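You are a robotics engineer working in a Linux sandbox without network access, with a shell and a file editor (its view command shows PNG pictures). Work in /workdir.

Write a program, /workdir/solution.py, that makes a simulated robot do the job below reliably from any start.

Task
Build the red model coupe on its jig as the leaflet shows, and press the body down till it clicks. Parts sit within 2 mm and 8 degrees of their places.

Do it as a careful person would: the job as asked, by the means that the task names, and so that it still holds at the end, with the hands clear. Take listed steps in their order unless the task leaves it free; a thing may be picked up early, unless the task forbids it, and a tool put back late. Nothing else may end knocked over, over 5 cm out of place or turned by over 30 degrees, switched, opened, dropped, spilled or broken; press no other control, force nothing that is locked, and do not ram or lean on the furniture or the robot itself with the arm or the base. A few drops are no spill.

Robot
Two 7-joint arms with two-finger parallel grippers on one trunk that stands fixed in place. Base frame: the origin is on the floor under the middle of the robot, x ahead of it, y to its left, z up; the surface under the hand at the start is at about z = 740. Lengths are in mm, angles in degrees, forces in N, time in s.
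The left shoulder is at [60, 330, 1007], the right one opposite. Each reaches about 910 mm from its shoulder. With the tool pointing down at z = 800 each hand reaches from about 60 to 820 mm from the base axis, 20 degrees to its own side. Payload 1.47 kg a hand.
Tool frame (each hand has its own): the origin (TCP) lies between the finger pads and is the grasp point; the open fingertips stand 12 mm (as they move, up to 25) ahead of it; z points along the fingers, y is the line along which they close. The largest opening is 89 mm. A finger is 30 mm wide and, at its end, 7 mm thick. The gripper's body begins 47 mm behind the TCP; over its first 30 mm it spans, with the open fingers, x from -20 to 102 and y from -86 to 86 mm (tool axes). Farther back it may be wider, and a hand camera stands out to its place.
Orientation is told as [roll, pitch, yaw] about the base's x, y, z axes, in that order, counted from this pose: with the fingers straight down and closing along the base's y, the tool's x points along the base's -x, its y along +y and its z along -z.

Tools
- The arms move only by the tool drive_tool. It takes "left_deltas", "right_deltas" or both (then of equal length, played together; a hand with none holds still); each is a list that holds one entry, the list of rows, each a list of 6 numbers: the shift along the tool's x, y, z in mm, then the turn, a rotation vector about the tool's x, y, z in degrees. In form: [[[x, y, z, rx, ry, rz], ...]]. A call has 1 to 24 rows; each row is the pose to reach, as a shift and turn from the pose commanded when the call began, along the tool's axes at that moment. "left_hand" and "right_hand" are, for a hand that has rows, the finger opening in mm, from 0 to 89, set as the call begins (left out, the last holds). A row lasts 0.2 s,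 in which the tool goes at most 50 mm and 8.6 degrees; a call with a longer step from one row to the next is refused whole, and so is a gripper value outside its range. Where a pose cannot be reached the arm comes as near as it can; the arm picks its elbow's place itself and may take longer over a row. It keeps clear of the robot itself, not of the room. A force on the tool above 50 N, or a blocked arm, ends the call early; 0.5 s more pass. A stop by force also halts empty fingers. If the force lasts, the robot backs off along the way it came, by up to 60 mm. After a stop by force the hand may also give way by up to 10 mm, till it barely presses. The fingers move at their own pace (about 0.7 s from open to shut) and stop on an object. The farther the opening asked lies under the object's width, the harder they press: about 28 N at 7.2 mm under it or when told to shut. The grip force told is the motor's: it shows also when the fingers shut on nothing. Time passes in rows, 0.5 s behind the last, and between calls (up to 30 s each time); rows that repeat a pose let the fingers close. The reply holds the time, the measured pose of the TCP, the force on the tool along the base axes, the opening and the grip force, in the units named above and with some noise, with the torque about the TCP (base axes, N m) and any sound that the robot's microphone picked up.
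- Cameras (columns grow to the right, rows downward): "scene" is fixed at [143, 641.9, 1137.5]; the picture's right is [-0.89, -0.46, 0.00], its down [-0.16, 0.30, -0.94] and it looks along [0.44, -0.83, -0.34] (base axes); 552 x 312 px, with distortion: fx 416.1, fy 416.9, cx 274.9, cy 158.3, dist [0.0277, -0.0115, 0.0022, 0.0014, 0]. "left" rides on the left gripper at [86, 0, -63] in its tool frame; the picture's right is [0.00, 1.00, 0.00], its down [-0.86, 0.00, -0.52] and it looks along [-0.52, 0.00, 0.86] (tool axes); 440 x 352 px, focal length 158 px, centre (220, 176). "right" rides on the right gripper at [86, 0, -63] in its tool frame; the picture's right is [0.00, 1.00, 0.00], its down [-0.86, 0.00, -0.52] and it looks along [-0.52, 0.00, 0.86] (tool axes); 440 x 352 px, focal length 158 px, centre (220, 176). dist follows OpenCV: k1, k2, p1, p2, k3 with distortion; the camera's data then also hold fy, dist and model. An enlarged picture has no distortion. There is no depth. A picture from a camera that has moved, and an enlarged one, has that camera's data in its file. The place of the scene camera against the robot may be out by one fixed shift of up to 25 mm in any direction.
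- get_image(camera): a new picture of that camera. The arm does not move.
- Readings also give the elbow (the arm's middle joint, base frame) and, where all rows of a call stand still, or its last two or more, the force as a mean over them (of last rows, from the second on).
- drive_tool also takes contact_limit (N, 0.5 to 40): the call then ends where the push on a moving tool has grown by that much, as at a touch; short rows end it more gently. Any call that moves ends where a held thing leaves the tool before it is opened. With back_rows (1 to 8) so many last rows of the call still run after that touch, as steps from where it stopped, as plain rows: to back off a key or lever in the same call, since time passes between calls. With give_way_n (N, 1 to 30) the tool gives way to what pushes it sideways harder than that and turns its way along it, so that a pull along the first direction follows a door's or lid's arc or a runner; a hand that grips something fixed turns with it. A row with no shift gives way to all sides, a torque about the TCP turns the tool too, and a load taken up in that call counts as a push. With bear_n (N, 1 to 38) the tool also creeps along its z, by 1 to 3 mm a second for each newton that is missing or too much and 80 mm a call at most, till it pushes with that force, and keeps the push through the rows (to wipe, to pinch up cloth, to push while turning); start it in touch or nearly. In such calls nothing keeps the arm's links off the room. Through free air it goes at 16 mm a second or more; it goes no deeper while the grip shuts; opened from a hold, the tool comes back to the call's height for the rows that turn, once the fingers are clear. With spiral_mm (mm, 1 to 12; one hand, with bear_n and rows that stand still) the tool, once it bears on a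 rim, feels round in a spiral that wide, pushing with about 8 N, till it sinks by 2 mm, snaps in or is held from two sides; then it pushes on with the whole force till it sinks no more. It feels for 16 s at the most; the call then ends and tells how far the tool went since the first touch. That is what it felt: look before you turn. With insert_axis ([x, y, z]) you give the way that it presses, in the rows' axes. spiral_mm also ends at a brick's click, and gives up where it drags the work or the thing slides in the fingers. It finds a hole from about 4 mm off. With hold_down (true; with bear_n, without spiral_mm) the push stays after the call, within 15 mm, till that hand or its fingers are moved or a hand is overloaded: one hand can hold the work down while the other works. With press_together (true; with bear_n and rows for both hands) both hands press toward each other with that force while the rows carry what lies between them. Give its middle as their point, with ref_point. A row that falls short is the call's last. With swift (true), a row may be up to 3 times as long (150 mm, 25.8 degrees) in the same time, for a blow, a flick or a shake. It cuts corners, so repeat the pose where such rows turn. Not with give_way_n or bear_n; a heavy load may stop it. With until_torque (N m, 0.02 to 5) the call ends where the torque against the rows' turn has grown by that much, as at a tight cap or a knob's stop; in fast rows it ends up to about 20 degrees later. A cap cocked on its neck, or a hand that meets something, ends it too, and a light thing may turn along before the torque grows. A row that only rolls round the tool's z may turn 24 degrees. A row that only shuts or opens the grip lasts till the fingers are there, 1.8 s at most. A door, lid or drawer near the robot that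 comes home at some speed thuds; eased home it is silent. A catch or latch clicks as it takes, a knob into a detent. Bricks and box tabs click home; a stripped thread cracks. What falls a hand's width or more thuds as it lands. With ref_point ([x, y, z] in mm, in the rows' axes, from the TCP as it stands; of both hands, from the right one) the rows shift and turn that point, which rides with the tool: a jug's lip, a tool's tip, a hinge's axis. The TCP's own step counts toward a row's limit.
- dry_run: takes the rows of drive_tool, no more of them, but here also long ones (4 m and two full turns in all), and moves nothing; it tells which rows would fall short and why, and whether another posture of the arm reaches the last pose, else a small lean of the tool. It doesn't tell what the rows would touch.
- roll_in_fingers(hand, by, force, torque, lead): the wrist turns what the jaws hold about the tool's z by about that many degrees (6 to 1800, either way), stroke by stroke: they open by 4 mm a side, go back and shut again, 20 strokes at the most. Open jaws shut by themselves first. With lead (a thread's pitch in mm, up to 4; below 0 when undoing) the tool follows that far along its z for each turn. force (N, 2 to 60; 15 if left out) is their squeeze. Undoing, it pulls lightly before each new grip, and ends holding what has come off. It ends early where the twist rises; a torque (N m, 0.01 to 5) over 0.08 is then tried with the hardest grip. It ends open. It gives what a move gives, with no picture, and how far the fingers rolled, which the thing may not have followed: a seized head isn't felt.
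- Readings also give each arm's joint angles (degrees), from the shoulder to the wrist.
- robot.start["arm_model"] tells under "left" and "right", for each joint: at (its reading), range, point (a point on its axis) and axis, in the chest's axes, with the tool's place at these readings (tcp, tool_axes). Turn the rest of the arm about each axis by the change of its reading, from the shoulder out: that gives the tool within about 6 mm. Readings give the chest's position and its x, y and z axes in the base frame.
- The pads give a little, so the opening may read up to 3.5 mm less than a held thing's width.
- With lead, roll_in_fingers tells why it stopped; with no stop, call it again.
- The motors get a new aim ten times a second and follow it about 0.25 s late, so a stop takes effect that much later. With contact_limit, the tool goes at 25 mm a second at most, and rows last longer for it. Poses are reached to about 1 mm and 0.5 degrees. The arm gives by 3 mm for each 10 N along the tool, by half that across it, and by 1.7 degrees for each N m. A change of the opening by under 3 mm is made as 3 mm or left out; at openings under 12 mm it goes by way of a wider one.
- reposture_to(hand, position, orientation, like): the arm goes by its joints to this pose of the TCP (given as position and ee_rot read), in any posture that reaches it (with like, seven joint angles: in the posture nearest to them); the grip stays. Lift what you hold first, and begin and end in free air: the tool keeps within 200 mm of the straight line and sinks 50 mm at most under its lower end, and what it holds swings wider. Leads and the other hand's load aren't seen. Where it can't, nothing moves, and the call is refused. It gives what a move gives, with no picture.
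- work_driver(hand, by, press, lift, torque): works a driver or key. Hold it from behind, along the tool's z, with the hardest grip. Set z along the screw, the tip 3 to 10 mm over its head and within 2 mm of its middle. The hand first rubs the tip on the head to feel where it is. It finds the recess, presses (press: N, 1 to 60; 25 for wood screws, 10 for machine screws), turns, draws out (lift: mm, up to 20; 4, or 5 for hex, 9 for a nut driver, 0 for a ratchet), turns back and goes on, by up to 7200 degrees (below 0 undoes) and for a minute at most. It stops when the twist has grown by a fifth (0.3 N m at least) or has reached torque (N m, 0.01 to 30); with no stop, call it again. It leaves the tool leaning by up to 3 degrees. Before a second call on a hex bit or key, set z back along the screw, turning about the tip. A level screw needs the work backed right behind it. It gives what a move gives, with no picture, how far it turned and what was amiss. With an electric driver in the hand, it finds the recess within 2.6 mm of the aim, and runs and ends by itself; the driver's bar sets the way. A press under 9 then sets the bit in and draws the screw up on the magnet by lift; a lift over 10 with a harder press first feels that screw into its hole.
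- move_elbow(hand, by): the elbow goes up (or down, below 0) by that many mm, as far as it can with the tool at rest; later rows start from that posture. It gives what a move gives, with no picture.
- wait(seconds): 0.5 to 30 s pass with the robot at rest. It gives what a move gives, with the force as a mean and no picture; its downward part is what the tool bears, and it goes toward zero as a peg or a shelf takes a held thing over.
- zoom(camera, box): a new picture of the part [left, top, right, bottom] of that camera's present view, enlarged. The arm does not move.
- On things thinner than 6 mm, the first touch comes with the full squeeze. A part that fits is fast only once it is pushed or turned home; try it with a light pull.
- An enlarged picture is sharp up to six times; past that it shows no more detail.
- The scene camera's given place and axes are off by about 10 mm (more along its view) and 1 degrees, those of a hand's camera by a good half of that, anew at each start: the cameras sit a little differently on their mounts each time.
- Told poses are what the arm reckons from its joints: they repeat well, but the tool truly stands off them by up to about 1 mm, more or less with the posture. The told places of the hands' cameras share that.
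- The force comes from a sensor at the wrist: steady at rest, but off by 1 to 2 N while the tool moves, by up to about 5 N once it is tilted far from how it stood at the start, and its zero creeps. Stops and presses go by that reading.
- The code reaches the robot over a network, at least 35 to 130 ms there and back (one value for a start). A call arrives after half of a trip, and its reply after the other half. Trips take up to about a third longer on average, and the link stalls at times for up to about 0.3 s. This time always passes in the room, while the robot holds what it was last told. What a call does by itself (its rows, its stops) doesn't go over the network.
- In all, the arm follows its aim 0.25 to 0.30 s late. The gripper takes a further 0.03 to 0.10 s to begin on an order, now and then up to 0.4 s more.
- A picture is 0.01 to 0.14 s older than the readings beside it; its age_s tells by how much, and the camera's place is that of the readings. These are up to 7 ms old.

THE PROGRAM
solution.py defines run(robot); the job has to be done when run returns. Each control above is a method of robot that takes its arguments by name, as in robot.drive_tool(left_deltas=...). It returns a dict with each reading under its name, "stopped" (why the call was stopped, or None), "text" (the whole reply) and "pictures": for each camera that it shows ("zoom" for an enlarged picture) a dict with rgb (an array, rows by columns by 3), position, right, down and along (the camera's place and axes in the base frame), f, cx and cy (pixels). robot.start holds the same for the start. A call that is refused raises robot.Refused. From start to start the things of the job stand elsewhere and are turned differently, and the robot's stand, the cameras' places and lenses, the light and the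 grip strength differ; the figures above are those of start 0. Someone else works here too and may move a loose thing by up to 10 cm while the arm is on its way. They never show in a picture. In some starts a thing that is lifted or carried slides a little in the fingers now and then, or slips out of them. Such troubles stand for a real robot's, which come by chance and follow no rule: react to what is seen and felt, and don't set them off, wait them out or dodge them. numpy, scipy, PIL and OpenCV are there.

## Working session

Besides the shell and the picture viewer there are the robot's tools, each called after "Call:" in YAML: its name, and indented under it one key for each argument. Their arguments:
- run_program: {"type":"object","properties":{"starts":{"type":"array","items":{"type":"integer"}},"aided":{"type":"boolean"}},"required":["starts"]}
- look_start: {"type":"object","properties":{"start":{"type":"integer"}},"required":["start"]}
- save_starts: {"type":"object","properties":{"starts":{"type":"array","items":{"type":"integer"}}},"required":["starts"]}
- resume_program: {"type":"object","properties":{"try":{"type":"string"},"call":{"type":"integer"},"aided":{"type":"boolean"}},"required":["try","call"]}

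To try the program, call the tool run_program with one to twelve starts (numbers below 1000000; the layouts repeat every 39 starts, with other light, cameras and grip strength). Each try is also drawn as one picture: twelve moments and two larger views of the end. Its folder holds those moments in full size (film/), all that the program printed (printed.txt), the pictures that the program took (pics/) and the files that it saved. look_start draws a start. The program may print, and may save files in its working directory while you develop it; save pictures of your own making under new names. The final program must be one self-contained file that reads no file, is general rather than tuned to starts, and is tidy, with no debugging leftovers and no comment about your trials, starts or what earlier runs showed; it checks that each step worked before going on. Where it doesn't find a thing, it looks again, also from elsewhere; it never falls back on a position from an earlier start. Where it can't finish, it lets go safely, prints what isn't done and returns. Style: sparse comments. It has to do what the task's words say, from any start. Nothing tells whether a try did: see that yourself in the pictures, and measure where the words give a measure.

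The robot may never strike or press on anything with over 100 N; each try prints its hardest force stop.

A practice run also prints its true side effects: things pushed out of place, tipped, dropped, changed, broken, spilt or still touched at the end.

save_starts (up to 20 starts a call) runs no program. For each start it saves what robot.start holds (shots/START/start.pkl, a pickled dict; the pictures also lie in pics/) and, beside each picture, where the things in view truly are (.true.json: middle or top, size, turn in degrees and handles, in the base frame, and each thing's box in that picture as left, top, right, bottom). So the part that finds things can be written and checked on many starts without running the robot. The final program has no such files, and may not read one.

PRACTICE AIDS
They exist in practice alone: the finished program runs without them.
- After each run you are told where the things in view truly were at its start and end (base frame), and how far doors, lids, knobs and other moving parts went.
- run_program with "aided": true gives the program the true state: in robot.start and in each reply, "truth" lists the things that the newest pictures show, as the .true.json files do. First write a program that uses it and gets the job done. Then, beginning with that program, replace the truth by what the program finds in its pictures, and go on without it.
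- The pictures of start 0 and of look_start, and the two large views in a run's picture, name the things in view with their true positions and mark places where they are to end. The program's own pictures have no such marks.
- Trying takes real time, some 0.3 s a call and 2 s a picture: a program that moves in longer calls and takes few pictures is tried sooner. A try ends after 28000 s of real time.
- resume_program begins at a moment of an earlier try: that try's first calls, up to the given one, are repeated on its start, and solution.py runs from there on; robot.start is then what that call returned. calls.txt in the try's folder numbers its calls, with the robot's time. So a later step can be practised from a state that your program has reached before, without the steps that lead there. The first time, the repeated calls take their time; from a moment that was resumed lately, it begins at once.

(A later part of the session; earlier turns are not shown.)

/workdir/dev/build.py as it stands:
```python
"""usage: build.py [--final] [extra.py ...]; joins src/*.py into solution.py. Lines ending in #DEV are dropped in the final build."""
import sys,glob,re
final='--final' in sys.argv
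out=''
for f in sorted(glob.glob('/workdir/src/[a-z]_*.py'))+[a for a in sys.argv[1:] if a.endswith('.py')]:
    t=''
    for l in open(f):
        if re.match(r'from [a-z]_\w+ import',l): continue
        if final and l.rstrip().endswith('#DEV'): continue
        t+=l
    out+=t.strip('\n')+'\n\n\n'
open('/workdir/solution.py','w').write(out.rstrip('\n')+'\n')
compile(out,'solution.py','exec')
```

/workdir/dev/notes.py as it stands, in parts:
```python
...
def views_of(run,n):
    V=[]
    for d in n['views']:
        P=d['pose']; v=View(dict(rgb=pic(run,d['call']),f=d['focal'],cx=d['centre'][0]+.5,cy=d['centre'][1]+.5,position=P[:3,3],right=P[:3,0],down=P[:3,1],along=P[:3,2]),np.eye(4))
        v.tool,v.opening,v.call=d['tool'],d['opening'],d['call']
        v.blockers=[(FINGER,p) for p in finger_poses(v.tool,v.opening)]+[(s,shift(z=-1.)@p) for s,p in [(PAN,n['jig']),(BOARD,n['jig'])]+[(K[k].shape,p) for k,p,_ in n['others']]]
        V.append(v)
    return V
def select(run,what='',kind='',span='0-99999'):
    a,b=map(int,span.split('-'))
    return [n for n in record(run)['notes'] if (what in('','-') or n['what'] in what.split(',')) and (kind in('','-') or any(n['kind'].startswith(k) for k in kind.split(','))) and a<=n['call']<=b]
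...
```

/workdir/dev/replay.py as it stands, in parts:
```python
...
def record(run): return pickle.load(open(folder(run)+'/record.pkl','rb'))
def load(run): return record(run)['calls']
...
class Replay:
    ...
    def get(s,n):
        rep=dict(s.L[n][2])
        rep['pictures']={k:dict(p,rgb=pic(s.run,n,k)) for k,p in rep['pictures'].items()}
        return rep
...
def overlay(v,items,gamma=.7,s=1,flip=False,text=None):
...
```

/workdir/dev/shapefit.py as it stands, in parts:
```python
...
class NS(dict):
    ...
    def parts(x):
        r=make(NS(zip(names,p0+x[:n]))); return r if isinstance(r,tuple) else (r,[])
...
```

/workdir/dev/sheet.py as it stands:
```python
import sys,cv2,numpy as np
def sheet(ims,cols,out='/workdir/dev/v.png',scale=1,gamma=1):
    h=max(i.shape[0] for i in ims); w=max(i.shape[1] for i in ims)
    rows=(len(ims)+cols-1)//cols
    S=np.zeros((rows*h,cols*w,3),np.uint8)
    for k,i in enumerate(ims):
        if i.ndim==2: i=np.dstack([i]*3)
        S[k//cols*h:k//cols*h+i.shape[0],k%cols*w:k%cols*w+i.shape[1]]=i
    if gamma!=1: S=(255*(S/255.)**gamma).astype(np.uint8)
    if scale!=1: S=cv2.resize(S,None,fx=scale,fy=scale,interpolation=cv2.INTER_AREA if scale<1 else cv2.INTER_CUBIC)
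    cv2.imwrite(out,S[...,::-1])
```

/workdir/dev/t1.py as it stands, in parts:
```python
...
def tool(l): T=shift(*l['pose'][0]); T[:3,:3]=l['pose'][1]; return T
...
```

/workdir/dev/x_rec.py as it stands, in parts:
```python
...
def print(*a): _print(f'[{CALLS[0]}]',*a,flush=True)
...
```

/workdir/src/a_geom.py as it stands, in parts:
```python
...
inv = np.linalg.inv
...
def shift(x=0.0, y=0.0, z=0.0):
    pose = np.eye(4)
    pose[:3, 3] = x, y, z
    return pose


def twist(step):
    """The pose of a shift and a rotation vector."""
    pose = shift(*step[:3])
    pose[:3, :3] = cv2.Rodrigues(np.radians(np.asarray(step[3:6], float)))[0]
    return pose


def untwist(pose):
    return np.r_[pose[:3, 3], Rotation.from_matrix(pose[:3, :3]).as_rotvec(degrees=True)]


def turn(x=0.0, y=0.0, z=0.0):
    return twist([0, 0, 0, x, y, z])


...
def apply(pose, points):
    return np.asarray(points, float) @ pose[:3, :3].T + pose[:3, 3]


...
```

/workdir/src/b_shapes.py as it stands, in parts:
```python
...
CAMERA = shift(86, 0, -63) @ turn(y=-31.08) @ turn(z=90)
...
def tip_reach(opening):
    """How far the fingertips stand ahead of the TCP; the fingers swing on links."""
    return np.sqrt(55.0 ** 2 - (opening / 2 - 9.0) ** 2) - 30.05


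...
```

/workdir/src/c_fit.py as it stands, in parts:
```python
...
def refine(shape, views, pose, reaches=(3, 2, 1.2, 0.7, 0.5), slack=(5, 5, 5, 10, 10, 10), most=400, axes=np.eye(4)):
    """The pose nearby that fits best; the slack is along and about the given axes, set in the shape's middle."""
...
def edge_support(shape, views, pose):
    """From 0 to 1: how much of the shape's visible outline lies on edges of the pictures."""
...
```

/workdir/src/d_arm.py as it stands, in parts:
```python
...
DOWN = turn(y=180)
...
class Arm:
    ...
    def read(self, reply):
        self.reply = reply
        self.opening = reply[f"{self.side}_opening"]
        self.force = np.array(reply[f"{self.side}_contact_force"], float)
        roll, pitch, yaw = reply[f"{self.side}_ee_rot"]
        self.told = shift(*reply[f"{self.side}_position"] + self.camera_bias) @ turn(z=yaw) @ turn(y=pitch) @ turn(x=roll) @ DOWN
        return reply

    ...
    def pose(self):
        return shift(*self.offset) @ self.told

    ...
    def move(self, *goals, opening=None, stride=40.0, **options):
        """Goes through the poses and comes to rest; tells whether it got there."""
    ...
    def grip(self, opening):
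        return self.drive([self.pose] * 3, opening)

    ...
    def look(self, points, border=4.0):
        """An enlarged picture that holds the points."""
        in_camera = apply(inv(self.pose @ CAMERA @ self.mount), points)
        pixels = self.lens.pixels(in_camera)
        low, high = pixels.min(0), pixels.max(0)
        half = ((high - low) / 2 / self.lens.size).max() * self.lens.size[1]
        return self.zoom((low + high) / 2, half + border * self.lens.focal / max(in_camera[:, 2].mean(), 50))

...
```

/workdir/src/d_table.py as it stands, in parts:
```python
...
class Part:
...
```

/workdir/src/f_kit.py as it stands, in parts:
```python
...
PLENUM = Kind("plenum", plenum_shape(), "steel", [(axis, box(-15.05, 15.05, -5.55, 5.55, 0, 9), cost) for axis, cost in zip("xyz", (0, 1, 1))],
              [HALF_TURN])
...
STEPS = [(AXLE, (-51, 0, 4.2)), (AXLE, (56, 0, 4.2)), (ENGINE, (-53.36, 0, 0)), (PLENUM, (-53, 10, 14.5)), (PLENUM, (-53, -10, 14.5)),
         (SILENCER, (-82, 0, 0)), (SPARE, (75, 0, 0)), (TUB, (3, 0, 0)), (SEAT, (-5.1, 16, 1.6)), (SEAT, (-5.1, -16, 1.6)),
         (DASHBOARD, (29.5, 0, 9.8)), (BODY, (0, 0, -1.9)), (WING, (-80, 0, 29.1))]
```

View /workdir/dev/v.png

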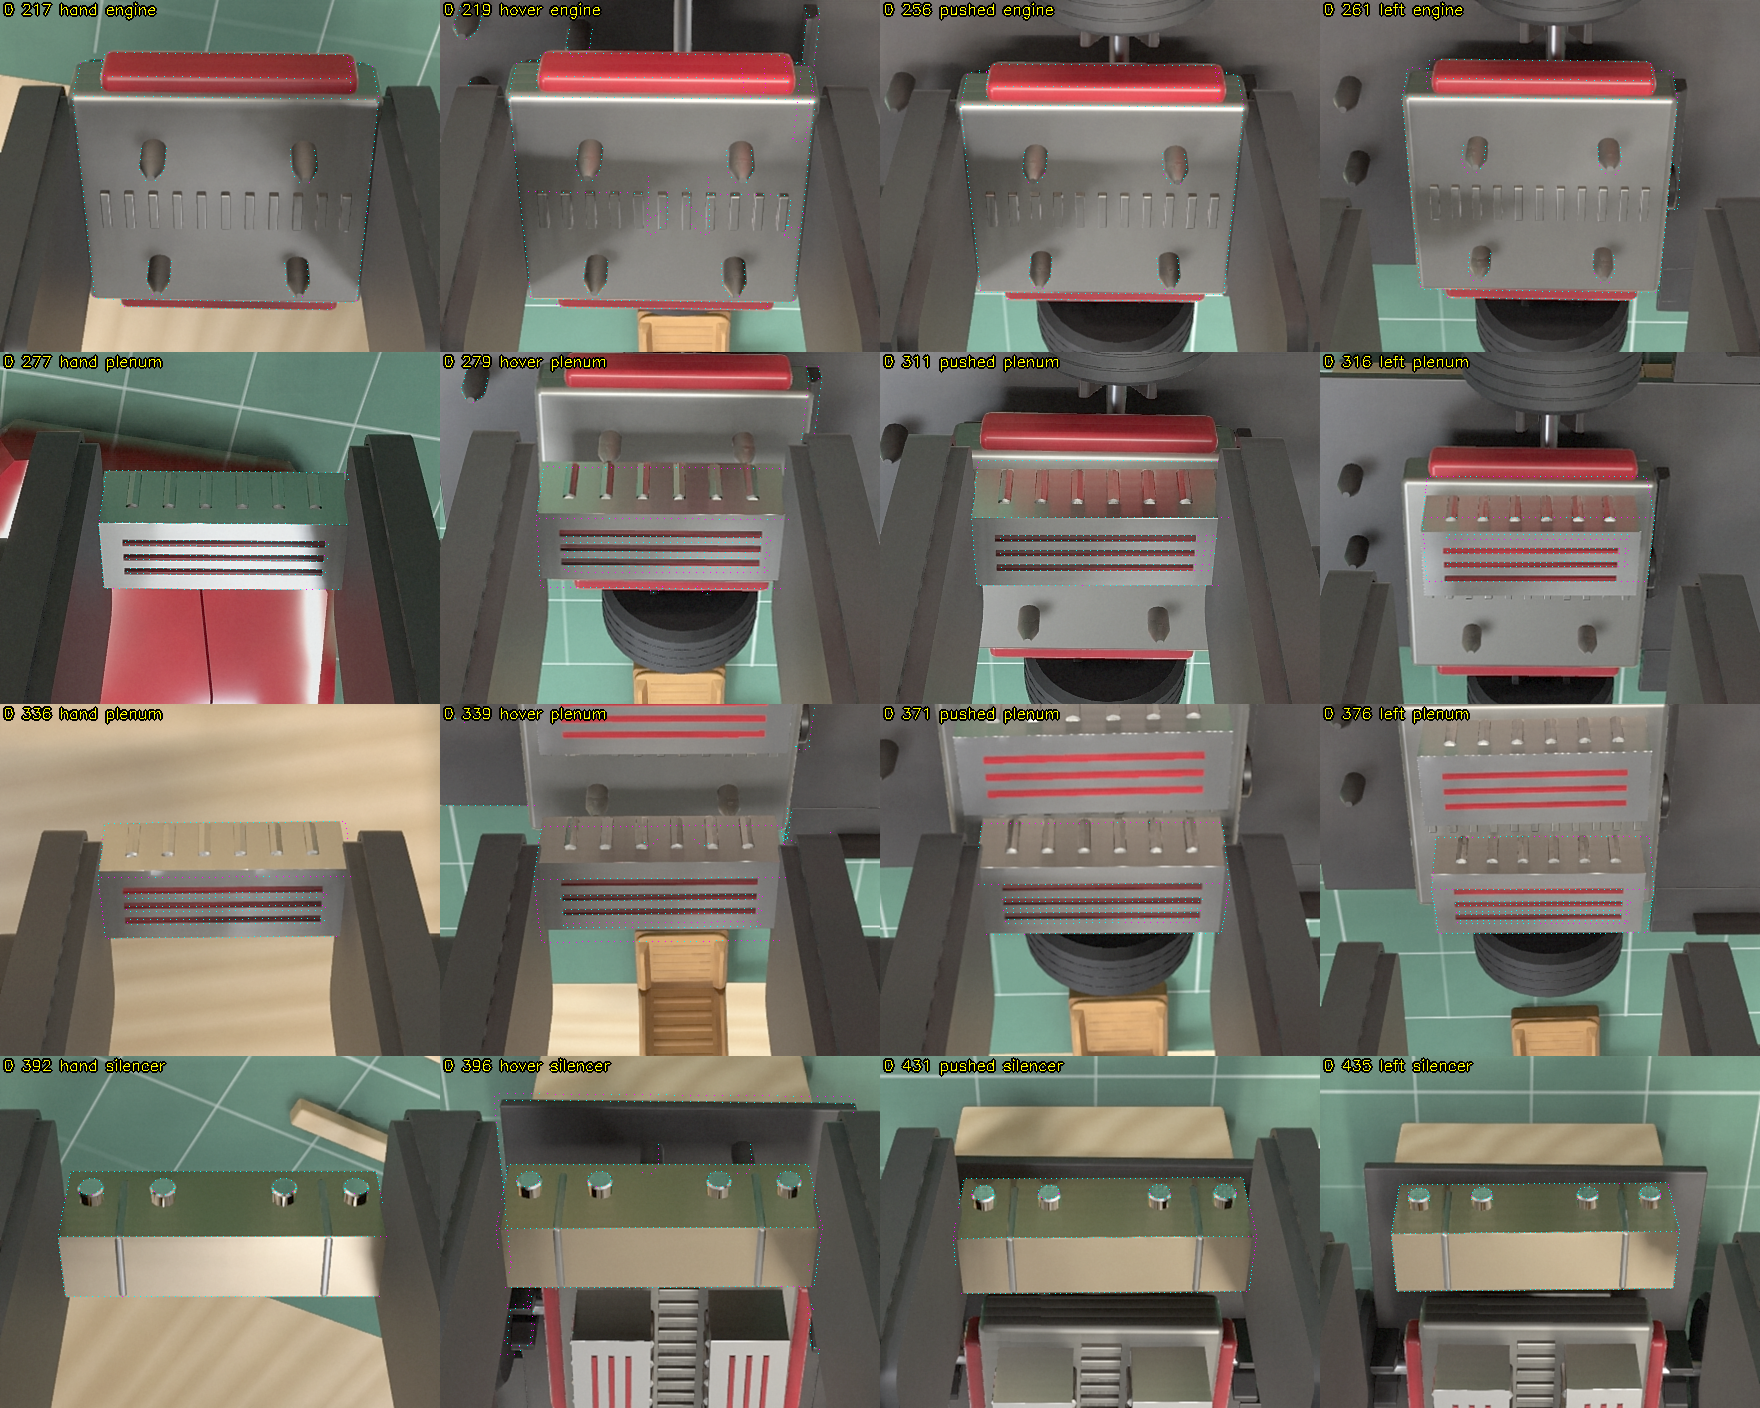

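```bash
cd /workdir && cat > dev/trk.py <<'E'
from replay import *
from i_bench import *
L=load(sys.argv[1]); side=sys.argv[2]; a,b=map(int,sys.argv[3].split('-'))
def P(r):
    ro,pi,ya=r[side+'_ee_rot']; return shift(*r[side+'_position'])@turn(z=ya)@turn(y=pi)@turn(x=ro)@DOWN
C=P(L[0][2]); t0=0; J=None
for i,(n,k,r) in enumerate(L):
    if i==a-1 or (i<a and n=='drive_tool'): 
        if n=='drive_tool': C=P(r)
        continue
    if i<a: continue
    if i>b: break
    if n=='drive_tool':
        C0=C
        if side+'_deltas' in k: C=C@twist(k[side+'_deltas'][0][-1])
        j=np.array(r[side+'_joint angles'])
        print(i,'t%.1f'%(r['clock']-t0),len(k.get(side+'_deltas',[[]])[0]),'cmd',(C-C0)[:3,3].round(1),'err',(P(r)-C)[:3,3].round(1),untwist(P(r)@inv(C))[3:].round(1),'F',r[side+'_contact_force'],'dj',(j-J).round(1) if J is not None and abs(j-J).max()<3 else ''); t0=r['clock']; J=j
    elif n=='zoom' and k['camera']==side:
        p=r['pictures']['zoom']; T=shift(*p['position']); T[:3,:3]=np.c_[p['right'],p['down'],p['along']]
        print(i,'   zoom err',(T@inv(CAMERA)-C)[:3,3].round(1))
E
python3 dev/trk.py 0 left 386-436
```

```text
386 t524.6 24 cmd [ -0.4   0.7 -10. ] err [ 0.  -0.2 -0. ] [-0.3 -0.1 -0.1] F [0.5, -0.4, 0.2] dj 
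387 t2.3 8 cmd [  0.    0.6 -19.8] err [ 0.3 -0.2  0.1] [-0.2 -0.1 -0.2] F [0.2, -0.1, 0.5] dj 
388    zoom err [ 0.4 -0.4  0.2]
389 t2.2 2 cmd [ -0.2  -0.5 -30.2] err [-0.2  0.1 -0.1] [-0.1  0.2 -0. ] F [0.2, -0.2, 0.7] dj 
390 t2.0 3 cmd [-0. -0.  0.] err [-0.2  0.1  0.1] [-0.1  0.2 -0. ] F [0.4, 0.0, 0.7] dj [0.  0.  0.1 0.  0.  0.  0. ]
391 t1.4 4 cmd [-0.1 -0.1 35. ] err [-0.3  0.4  0.1] [-0.1  0.2 -0. ] F [0.3, 0.3, 0.3] dj 
392    zoom err [-0.1  0.1 -0.2]
393 t5.6 24 cmd [ -27.3 -141.2   22.1] err [-0.   0.4  0.9] [-0.3  0.1 -0.1] F [0.1, 0.0, 0.4] dj 
394 t1.2 3 cmd [ -1.4  -6.1 -27.5] err [-0.9  0.   0.3] [-0.2  0.3  0. ] F [0.0, 0.0, 0.7] dj 
395    zoom err [-0.5 -0.1  0.3]
396    zoom err [-0.5 -0.2  0.4]
397    zoom err [-0.5 -0.2  0.5]
398    zoom err [-0.5 -0.2  0.5]
399 t1.6 2 cmd [ 1.8  0.1 -1.3] err [-0.1  1.   0.4] [-0.2 -0.  -0.2] F [0.4, 0.0, 0.7] dj [-0.8  0.4 -0.1  1.4 -1.1 -1.7  0.7]
400 t1.0 2 cmd [-0.5 -1.   0.2] err [-0.2  0.   0.7] [-0.4  0.1  0. ] F [0.0, 0.1, 0.6] dj [ 0.2 -0.3  0.1 -0.4  0.4  0.2  0.2]
401 t1.2 3 cmd [ 0.   0.  -0.8] err [-0.4 -0.1  0.1] [-0.4  0.2  0. ] F [-0.1, 0.1, 0.4] dj [ 0.1  0.  -0.1  0.  -0.1 -0.1  0. ]
402 t1.3 3 cmd [ 0.   0.  -0.8] err [-0.4 -0.1  1. ] [-0.4  0.1  0. ] F [-0.1, 0.1, 0.4] dj [0. 0. 0. 0. 0. 0. 0.]
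403 t1.2 3 cmd [ 0.   0.  -0.8] err [-0.5 -0.1  0.5] [-0.4  0.2  0. ] F [0.2, -0.1, 0.5] dj [ 0.  -0.1 -0.1  0.   0.  -0.1  0.1]
404 t1.3 3 cmd [ 0.   0.  -0.8] err [-0.5 -0.1  0.5] [-0.4  0.2  0. ] F [0.1, -0.2, 0.7] dj [ 0.  -0.1  0.   0.1 -0.1 -0.1  0. ]
405 t1.2 3 cmd [ 0.   0.  -0.8] err [-0.4 -0.1  0.3] [-0.4  0.2  0. ] F [0.0, -0.3, 0.6] dj [ 0.  -0.1 -0.1  0.  -0.1 -0.1  0. ]
406 t1.2 3 cmd [ 0.   0.  -0.8] err [-0.4 -0.2  0.2] [-0.4  0.1  0. ] F [0.1, -0.3, 0.6] dj [ 0.   0.  -0.1  0.   0.  -0.1  0.1]
407 t1.3 3 cmd [ 0.   0.  -0.8] err [-0.4 -0.2  1. ] [-0.4  0.1  0. ] F [0.1, -0.3, 0.7] dj [0. 0. 0. 0. 0. 0. 0.]
408 t1.2 3 cmd [ 0.   0.  -0.8] err [-0.5 -0.   0.7] [-0.4  0.1  0. ] F [0.1, -0.1, 0.4] dj [ 0.1 -0.1 -0.1  0.  -0.1 -0.1  0. ]
409 t1.3 3 cmd [ 0.   0.  -0.8] err [0.3 0.4 0.6] [-0.4  0.1  0. ] F [0.0, -0.3, 0.5] dj [ 0.  -0.1 -0.1 -0.1 -0.1  0.  -0.1]
410 t1.2 3 cmd [ 0.   0.  -0.8] err [0.2 0.4 0.2] [-0.4  0.2  0. ] F [0.1, -0.3, 0.7] dj [ 0.  -0.1  0.   0.   0.  -0.1  0. ]
411 t1.2 3 cmd [ 0.   0.  -0.8] err [0.3 0.4 1.1] [-0.4  0.1  0. ] F [0.1, 0.0, 0.7] dj [0. 0. 0. 0. 0. 0. 0.]
412 t1.3 3 cmd [ 0.   0.  -0.8] err [0.4 0.3 0.9] [-0.4  0.2  0. ] F [0.3, -0.1, 0.3] dj [ 0.  -0.1 -0.1  0.  -0.1 -0.1  0. ]
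413 t1.2 3 cmd [ 0.   0.  -0.8] err [0.5 0.1 1.5] [-0.4  0.2  0. ] F [0.7, -0.2, 2.2] dj [ 0.  -0.1  0.   0.   0.   0.   0. ]
414 t1.3 3 cmd [ 0.   0.  -0.8] err [0.6 0.  2.2] [-0.5  0.2  0. ] F [-0.1, 0.4, 4.2] dj [ 0.   0.   0.  -0.1  0.1  0.  -0.1]
415 t1.2 3 cmd [ 0.   0.  -0.8] err [ 0.6 -0.1  3. ] [-0.5  0.2  0. ] F [-0.1, 0.1, 4.5] dj [0. 0. 0. 0. 0. 0. 0.]
416 t1.3 3 cmd [ 0.   0.  -0.8] err [ 0.7 -0.3  3.7] [-0.5  0.3  0. ] F [-0.5, 0.8, 6.2] dj [ 0.1 -0.1  0.  -0.1  0.   0.   0. ]
417 t1.2 3 cmd [ 0.   0.  -0.8] err [ 0.7 -0.3  4.5] [-0.6  0.2  0. ] F [-0.1, 0.3, 7.2] dj [-0.1  0.   0.1  0.1 -0.1 -0.1  0. ]
418 t1.2 3 cmd [ 0.   0.  -0.8] err [ 1.  -0.2  5. ] [-0.5  0.4 -0.1] F [-1.6, 2.2, 9.6] dj [ 0.2 -0.1 -0.1 -0.3  0.1  0.2 -0.2]
419 t1.3 3 cmd [ 0.   0.  -0.8] err [ 1.  -0.2  5.8] [-0.6  0.4  0. ] F [-1.2, 2.3, 9.6] dj [-0.1  0.   0.   0.   0.   0.   0.1]
420 t1.2 3 cmd [ 0.   0.  -0.8] err [ 1.  -0.2  6.6] [-0.6  0.3  0. ] F [-1.1, 1.5, 10.6] dj [-0.1  0.   0.1  0.1  0.  -0.1  0. ]
421 t1.3 3 cmd [ 0.   0.  -0.8] err [ 1.  -0.2  7.3] [-0.7  0.4  0. ] F [-1.5, 1.8, 12.1] dj [0. 0. 0. 0. 0. 0. 0.]
422 t1.2 3 cmd [ 0.   0.  -0.8] err [ 1.1 -0.1  8. ] [-0.7  0.4 -0.1] F [-1.9, 2.7, 13.8] dj [ 0.   0.   0.   0.   0.   0.  -0.1]
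423 t1.3 3 cmd [ 0.   0.  -0.8] err [ 1.2 -0.2  8.8] [-0.7  0.4 -0.1] F [-1.9, 2.5, 13.8] dj [0. 0. 0. 0. 0. 0. 0.]
424 t1.2 3 cmd [ 0.   0.  -0.8] err [ 1.1 -0.2  9.5] [-0.7  0.2  0. ] F [-1.7, 3.6, 15.2] dj [ 0.   0.  -0.1  0.1 -0.1 -0.2  0.2]
425 t1.2 3 cmd [ 0.   0.  -0.8] err [ 1.2 -0.3 10.3] [-0.7  0.2  0. ] F [-2.0, 4.1, 16.9] dj [0. 0. 0. 0. 0. 0. 0.]
426 t1.3 3 cmd [ 0.   0.  -0.8] err [ 1.2 -0.3 11. ] [-0.7  0.2  0. ] F [-2.7, 4.9, 18.3] dj [0. 0. 0. 0. 0. 0. 0.]
427 t1.2 3 cmd [ 0.   0.  -0.8] err [ 1.3 -0.4 11.8] [-0.7  0.2  0. ] F [-2.7, 4.8, 18.2] dj [0. 0. 0. 0. 0. 0. 0.]
428 t1.3 3 cmd [ 0.   0.  -0.8] err [ 1.3 -0.4 12.6] [-0.7  0.2  0. ] F [-3.4, 5.5, 20.3] dj [0. 0. 0. 0. 0. 0. 0.]
429 t1.2 3 cmd [ 0.   0.  -0.8] err [ 1.3 -0.4 13.4] [-0.7  0.2  0. ] F [-4.2, 6.4, 21.6] dj [ 0.  -0.1  0.   0.   0.   0.  -0.1]
430 t1.2 3 cmd [ 0.   0.  -0.8] err [ 1.3 -0.4 14.1] [-0.8  0.2  0. ] F [-5.1, 7.0, 23.4] dj [ 0.   0.1  0.   0.  -0.1 -0.1  0.1]
431    zoom err [ 1.5 -0.7 14. ]
432 t1.4 3 cmd [-0.  -0.1  6.7] err [ 1.3 -0.4  7.4] [-0.6  0.1  0. ] F [-0.6, 2.5, 12.2] dj [0.1 0.1 0.  0.1 0.  0.  0.1]
433 t1.9 3 cmd [0. 0. 0.] err [ 1.  -0.3  7.6] [-0.6  0.2  0. ] F [0.2, -0.2, 0.5] dj [-0.1  0.   0.   0.   0.1  0.1  0. ]
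434 t1.6 5 cmd [-0.5 -0.3 30. ] err [ 0.2 -0.3  0.5] [-0.6  0.2  0. ] F [0.3, -0.2, 0.4] dj [-0.5  1.9  1.5 -0.2  1.6  1.9 -0.5]
435    zoom err [ 0.4 -0.4  0.4]
436 t4.7 19 cmd [-251.3  445.   163.6] err [ 0.4  0.6 -1.1] [ 0.  -0.1 -0.2] F [0.2, -0.1, 0.3] dj 
```

```bash
cd /workdir && cat > dev/t10.py <<'E'
from notes import *
ims=[]
for n in select('011_start0','hand,hover,pushed','ple'):
    v=views_of('011_start0',n)[0]; sh=PLENUM.shape; v.blockers=v.blockers[:2]
    if n['what']=='hand': held=inv(v.tool)@n['pose']
    F=[refine(sh,[v],v.tool@shift(dx)@held,(1,.6,.4,.3),(1,.5,1,2,4,2),axes=v.tool) for dx in np.arange(-3,3.1,.5)]
    S=[edge_support(sh,[v],p) for p in F]; p=F[np.argmax(S)]
    print(n['what'],np.round(S,2),'mid in tool',apply(inv(v.tool)@p,sh.middle).round(2),'tip',tip_reach(v.opening).round(1),'in jig',untwist(inv(n['jig'])@p).round(1),'tip in jig',apply(inv(n['jig'])@v.tool,[0,0,tip_reach(v.opening)]).round(1))
    ims.append(overlay(v,[(sh,p)]+v.blockers,s=1.5))
sheet(ims,3)
E
python3 dev/t10.py
```

```text
hand [0.53 0.52 0.52 0.54 0.61 0.88 0.88 0.87 0.55 0.64 0.58 0.58 0.58] mid in tool [ 0.5   0.41 22.9 ] tip 24.6 in jig [118.  105.   19.2   0.6  -0.  100.5] tip in jig [117.5 105.2  22. ]
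hover [0.44 0.43 0.44 0.43 0.54 0.54 0.46 0.5  0.78 0.77 0.78 0.4  0.4 ] mid in tool [ 0.52  0.53 24.44] tip 24.6 in jig [-53.3  10.5  25.5   0.9   0.1 179.6] tip in jig [-53.8   9.9  29.9]
pushed [0.43 0.43 0.43 0.49 0.49 0.62 0.55 0.57 0.81 0.81 0.61 0.67 0.67] mid in tool [-0.15  0.41 24.62] tip 24.6 in jig [ -52.8   12.9   15.7   -0.2   -0.6 -179.8] tip in jig [-53.2  13.1  20.3]
hand [0.44 0.44 0.42 0.5  0.59 0.54 0.56 0.8  0.82 0.53 0.53 0.49 0.49] mid in tool [ 7.15 -0.05 24.11] tip 24.6 in jig [-330.2   41.3    7.1    0.6   -0.3  169.4] tip in jig [-331.5   34.3   11.1]
hover [0.39 0.39 0.38 0.43 0.44 0.44 0.49 0.6  0.6  0.54 0.8  0.8  0.46] mid in tool [ 7.6  -0.05 25.53] tip 24.6 in jig [ -53.7   -9.8   24.8    0.6  -10.1 -179.1] tip in jig [-53.7 -16.8  31.1]
pushed [0.41 0.37 0.5  0.49 0.49 0.52 0.58 0.55 0.55 0.73 0.74 0.55 0.54] mid in tool [11.1   0.65 21.38] tip 24.6 in jig [-50.2  -3.3  19.4   0.3  -0.  178.9] tip in jig [-51.  -14.6  21.4]
```

View /workdir/dev/v.png

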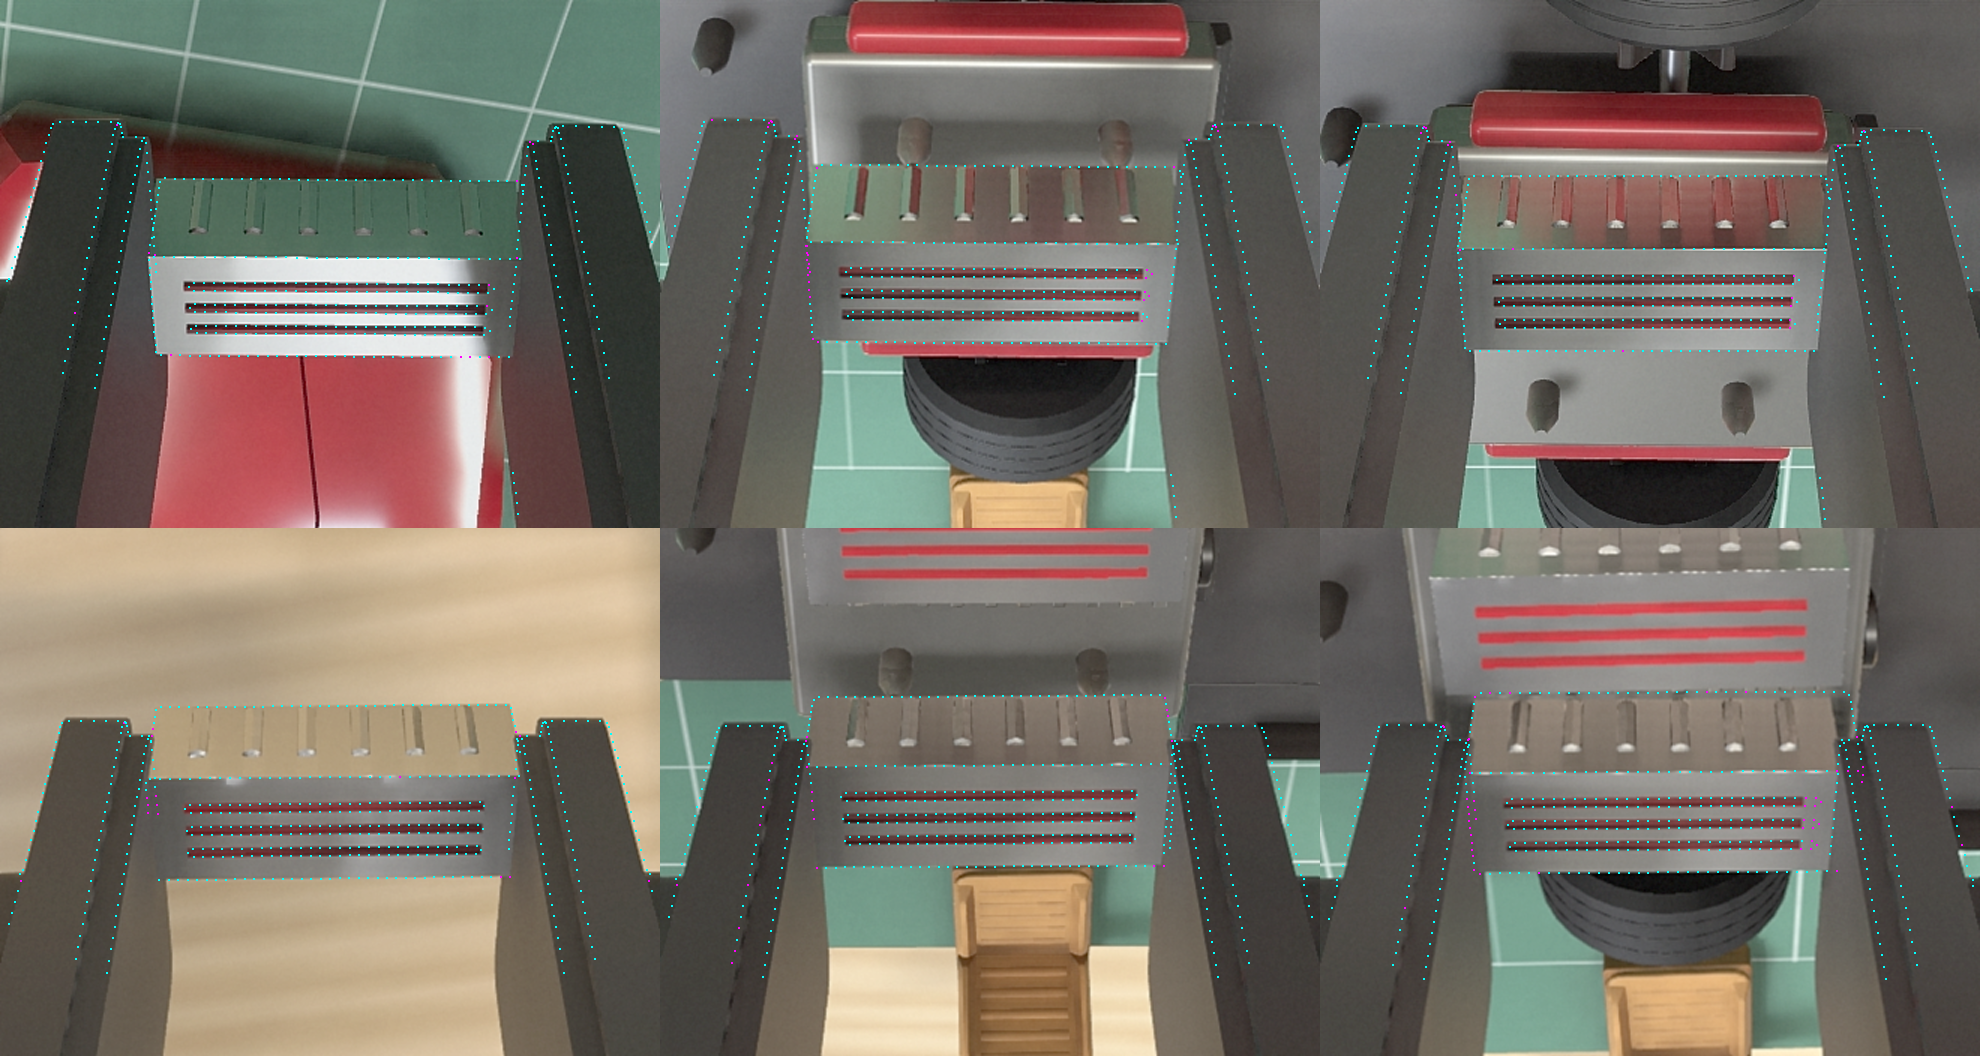

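```bash
cd /workdir && cat > dev/mkres.py <<'E'
"""mkres.py RUN CALL: writes dev/x_state.py with restore(robot) -> (bench, part) as of the last note at or before CALL"""
from replay import *
import base64,zlib
R=record(sys.argv[1]); n=[n for n in R['notes'] if n['call']<=int(sys.argv[2])][-1]
print(n['what'],n['kind'],n['call'])
blob=base64.b64encode(zlib.compress(pickle.dumps((R.get('first') or R['calls'][0][2],{k:v for k,v in n.items() if k!='views'})))).decode()
open('/workdir/dev/x_state.py','w').write(f'''import pickle,base64,zlib
FIRST,_N=pickle.loads(zlib.decompress(base64.b64decode("{blob}")))
def restore(robot):
    now=robot.start; K={{k.name:k for k,_ in STEPS}}
    robot.start=dict(FIRST,pictures={{k:dict(p,rgb=np.zeros((352,440,3),'u1')) for k,p in FIRST['pictures'].items()}})
    b=(globals().get('Builder') or Bench)(robot); t=b.table
    now=robot.wait(seconds=0.5)
    for a,(m,o,c) in zip(b.arms,_N['arms']): a.mount,a.offset,a.camera_bias=m,o,c; a.read(now); a.aim=a.told
    t.jig,t.leaflet=_N['jig'],_N['leaflet']
    for k,p,pl in _N['others']+[(_N['kind'],_N['pose'],None)]:
        t.parts.append(Part(K[k],p)); t.parts[-1].place=pl
    return b,t.parts[-1]
''')
E
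python3 dev/mkres.py 011_start0 275
cat > dev/x_creep.py <<'E'
def run(robot):
    b,part=restore(robot); arm=b.arms[0]; sh=part.shape; held=inv(arm.pose)@part.pose; home=arm.pose
    def see(tag):
        nonlocal held
        v=arm.look(apply(arm.pose@held,sh.corners),8)
        F=[refine(sh,[v],v.tool@shift(z=dz)@held,(1,.6,.4,.3),(1,.5,1,2,4,2),axes=v.tool,most=200) for dz in (-1,0,1,2)]
        S=[edge_support(sh,[v],p) for p in F]; held=inv(v.tool)@F[np.argmax(S)]
        print(tag,arm.reply['clock'],apply(held,sh.middle).round(2),untwist(DOWN@held)[3:5].round(0),round(max(S),2),arm.opening,arm.reply['right_grip_force'])
    see('shut'); arm.read(robot.wait(seconds=5)); see('still on mat')
    arm.move(shift(z=8)@arm.pose,stride=4); see('lifted')
    for i in range(4): arm.read(robot.wait(seconds=4)); see('wait')
    arm.grip(28.5)
    for i in range(3): arm.read(robot.wait(seconds=4)); see('softer')
    arm.grip(0)
    for i in range(3): arm.read(robot.wait(seconds=4)); see('shut')
E
python3 dev/build.py dev/x_state.py dev/x_creep.py dev/x_rec.py
```

```text
pre plenum 273
```

Call:
resume_program:
  try: "011_start0"
  call: 275

```text
start 0: the program ran to its end; ended at 424 s after 39 calls; force stops 0; side effects: coupe plenum is still touched; picture: runs/012_start0/film.png
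truly, at the start (base frame, mm): wheel set middle [518.0, 179.0, 763.0], turned -48.0 degrees; wheel set middle [577.0, 79.0, 763.0], turned -108.0 degrees; engine block middle [678.0, 172.0, 760.0], turned -169.0 degrees; intake plenum middle [621.0, 237.0, 744.0], turned 80.0 degrees; intake plenum middle [684.0, -211.0, 754.0], turned 11.0 degrees; rear silencer middle [605.0, 148.0, 756.0], turned 117.0 degrees; spare wheel middle [550.0, -210.0, 754.0], turned -80.0 degrees; cockpit tub middle [694.0, -398.0, 759.0], turned 27.0 degrees; tan bucket seat middle [490.0, -45.0, 766.0], turned 1.0 degrees; tan bucket seat middle [465.0, -113.0, 756.0], turned -170.0 degrees; cockpit dashboard middle [560.0, -354.0, 757.0], turned 106.0 degrees; rear wing middle [542.0, -424.0, 746.0], turned -150.0 degrees; coupe body middle [692.0, -95.0, 770.0], turned -90.0 degrees; black floor pan middle [580.0, -95.0, 769.0], turned -90.0 degrees; coupe project board middle [620.0, -95.0, 753.0], turned -90.0 degrees
truly, at the end (base frame, mm): wheel set middle [582.0, -44.0, 772.0], turned -90.0 degrees; wheel set middle [581.0, -150.0, 772.0], turned -90.0 degrees; engine block middle [581.0, -41.0, 778.0], turned -90.0 degrees; intake plenum middle [621.0, 237.0, 744.0], turned 80.0 degrees; intake plenum middle [685.0, -211.0, 763.0], turned 11.0 degrees; rear silencer middle [606.0, 148.0, 756.0], turned 117.0 degrees; spare wheel middle [551.0, -210.0, 754.0], turned -80.0 degrees; cockpit tub middle [695.0, -399.0, 758.0], turned 27.0 degrees; tan bucket seat middle [491.0, -45.0, 766.0], turned 1.0 degrees; tan bucket seat middle [465.0, -113.0, 756.0], turned -170.0 degrees; cockpit dashboard middle [561.0, -354.0, 757.0], turned 106.0 degrees; rear wing middle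 [542.0, -424.0, 746.0], turned -150.0 degrees; coupe body middle [693.0, -96.0, 770.0], turned -90.0 degrees; coupe project board middle [621.0, -95.0, 753.0], turned -90.0 degrees; black floor pan middle [581.0, -96.0, 769.0], turned -90.0 degrees; coupe leaflet middle [886.0, -70.0, 873.0], turned -91.0 degrees
[2] shut 365.4 [ 0.5   0.4  22.87] [-0. -0.] 0.87 30.0 27.4
[4] still on mat 371.1 [ 0.53  0.4  22.84] [-0. -0.] 0.87 30.0 27.7
[7] lifted 372.7 [ 0.16  0.36 23.16] [ 0. -0.] 0.84 30.0 27.5
[10] wait 377.6 [ 0.08  0.34 23.23] [ 0. -1.] 0.84 30.0 27.8
[13] wait 382.4 [ 0.05  0.33 23.26] [ 0. -1.] 0.85 30.0 27.3
[16] wait 387.2 [ 0.05  0.33 23.27] [ 0. -1.] 0.84 30.0 27.7
[19] wait 392.0 [ 0.1   0.35 23.22] [ 0. -0.] 0.84 30.0 27.9
[23] softer 398.1 [-0.05  0.19 23.34] [ 0. -1.] 0.86 30.0 15.5
[26] softer 402.9 [-0.16  0.16 23.44] [ 0. -1.] 0.86 30.0 16.0
[29] softer 407.8 [-0.21  0.15 23.49] [ 0. -1.] 0.86 30.0 15.8
[33] shut 413.8 [-0.01  0.31 23.32] [ 0. -1.] 0.85 30.0 27.8
[36] shut 418.6 [ 0.05  0.33 23.27] [ 0. -1.] 0.84 30.0 27.4
[39] shut 423.5 [ 0.11  0.34 23.21] [ 0. -1.] 0.84 30.0 27.7
[39] cpu 1
```

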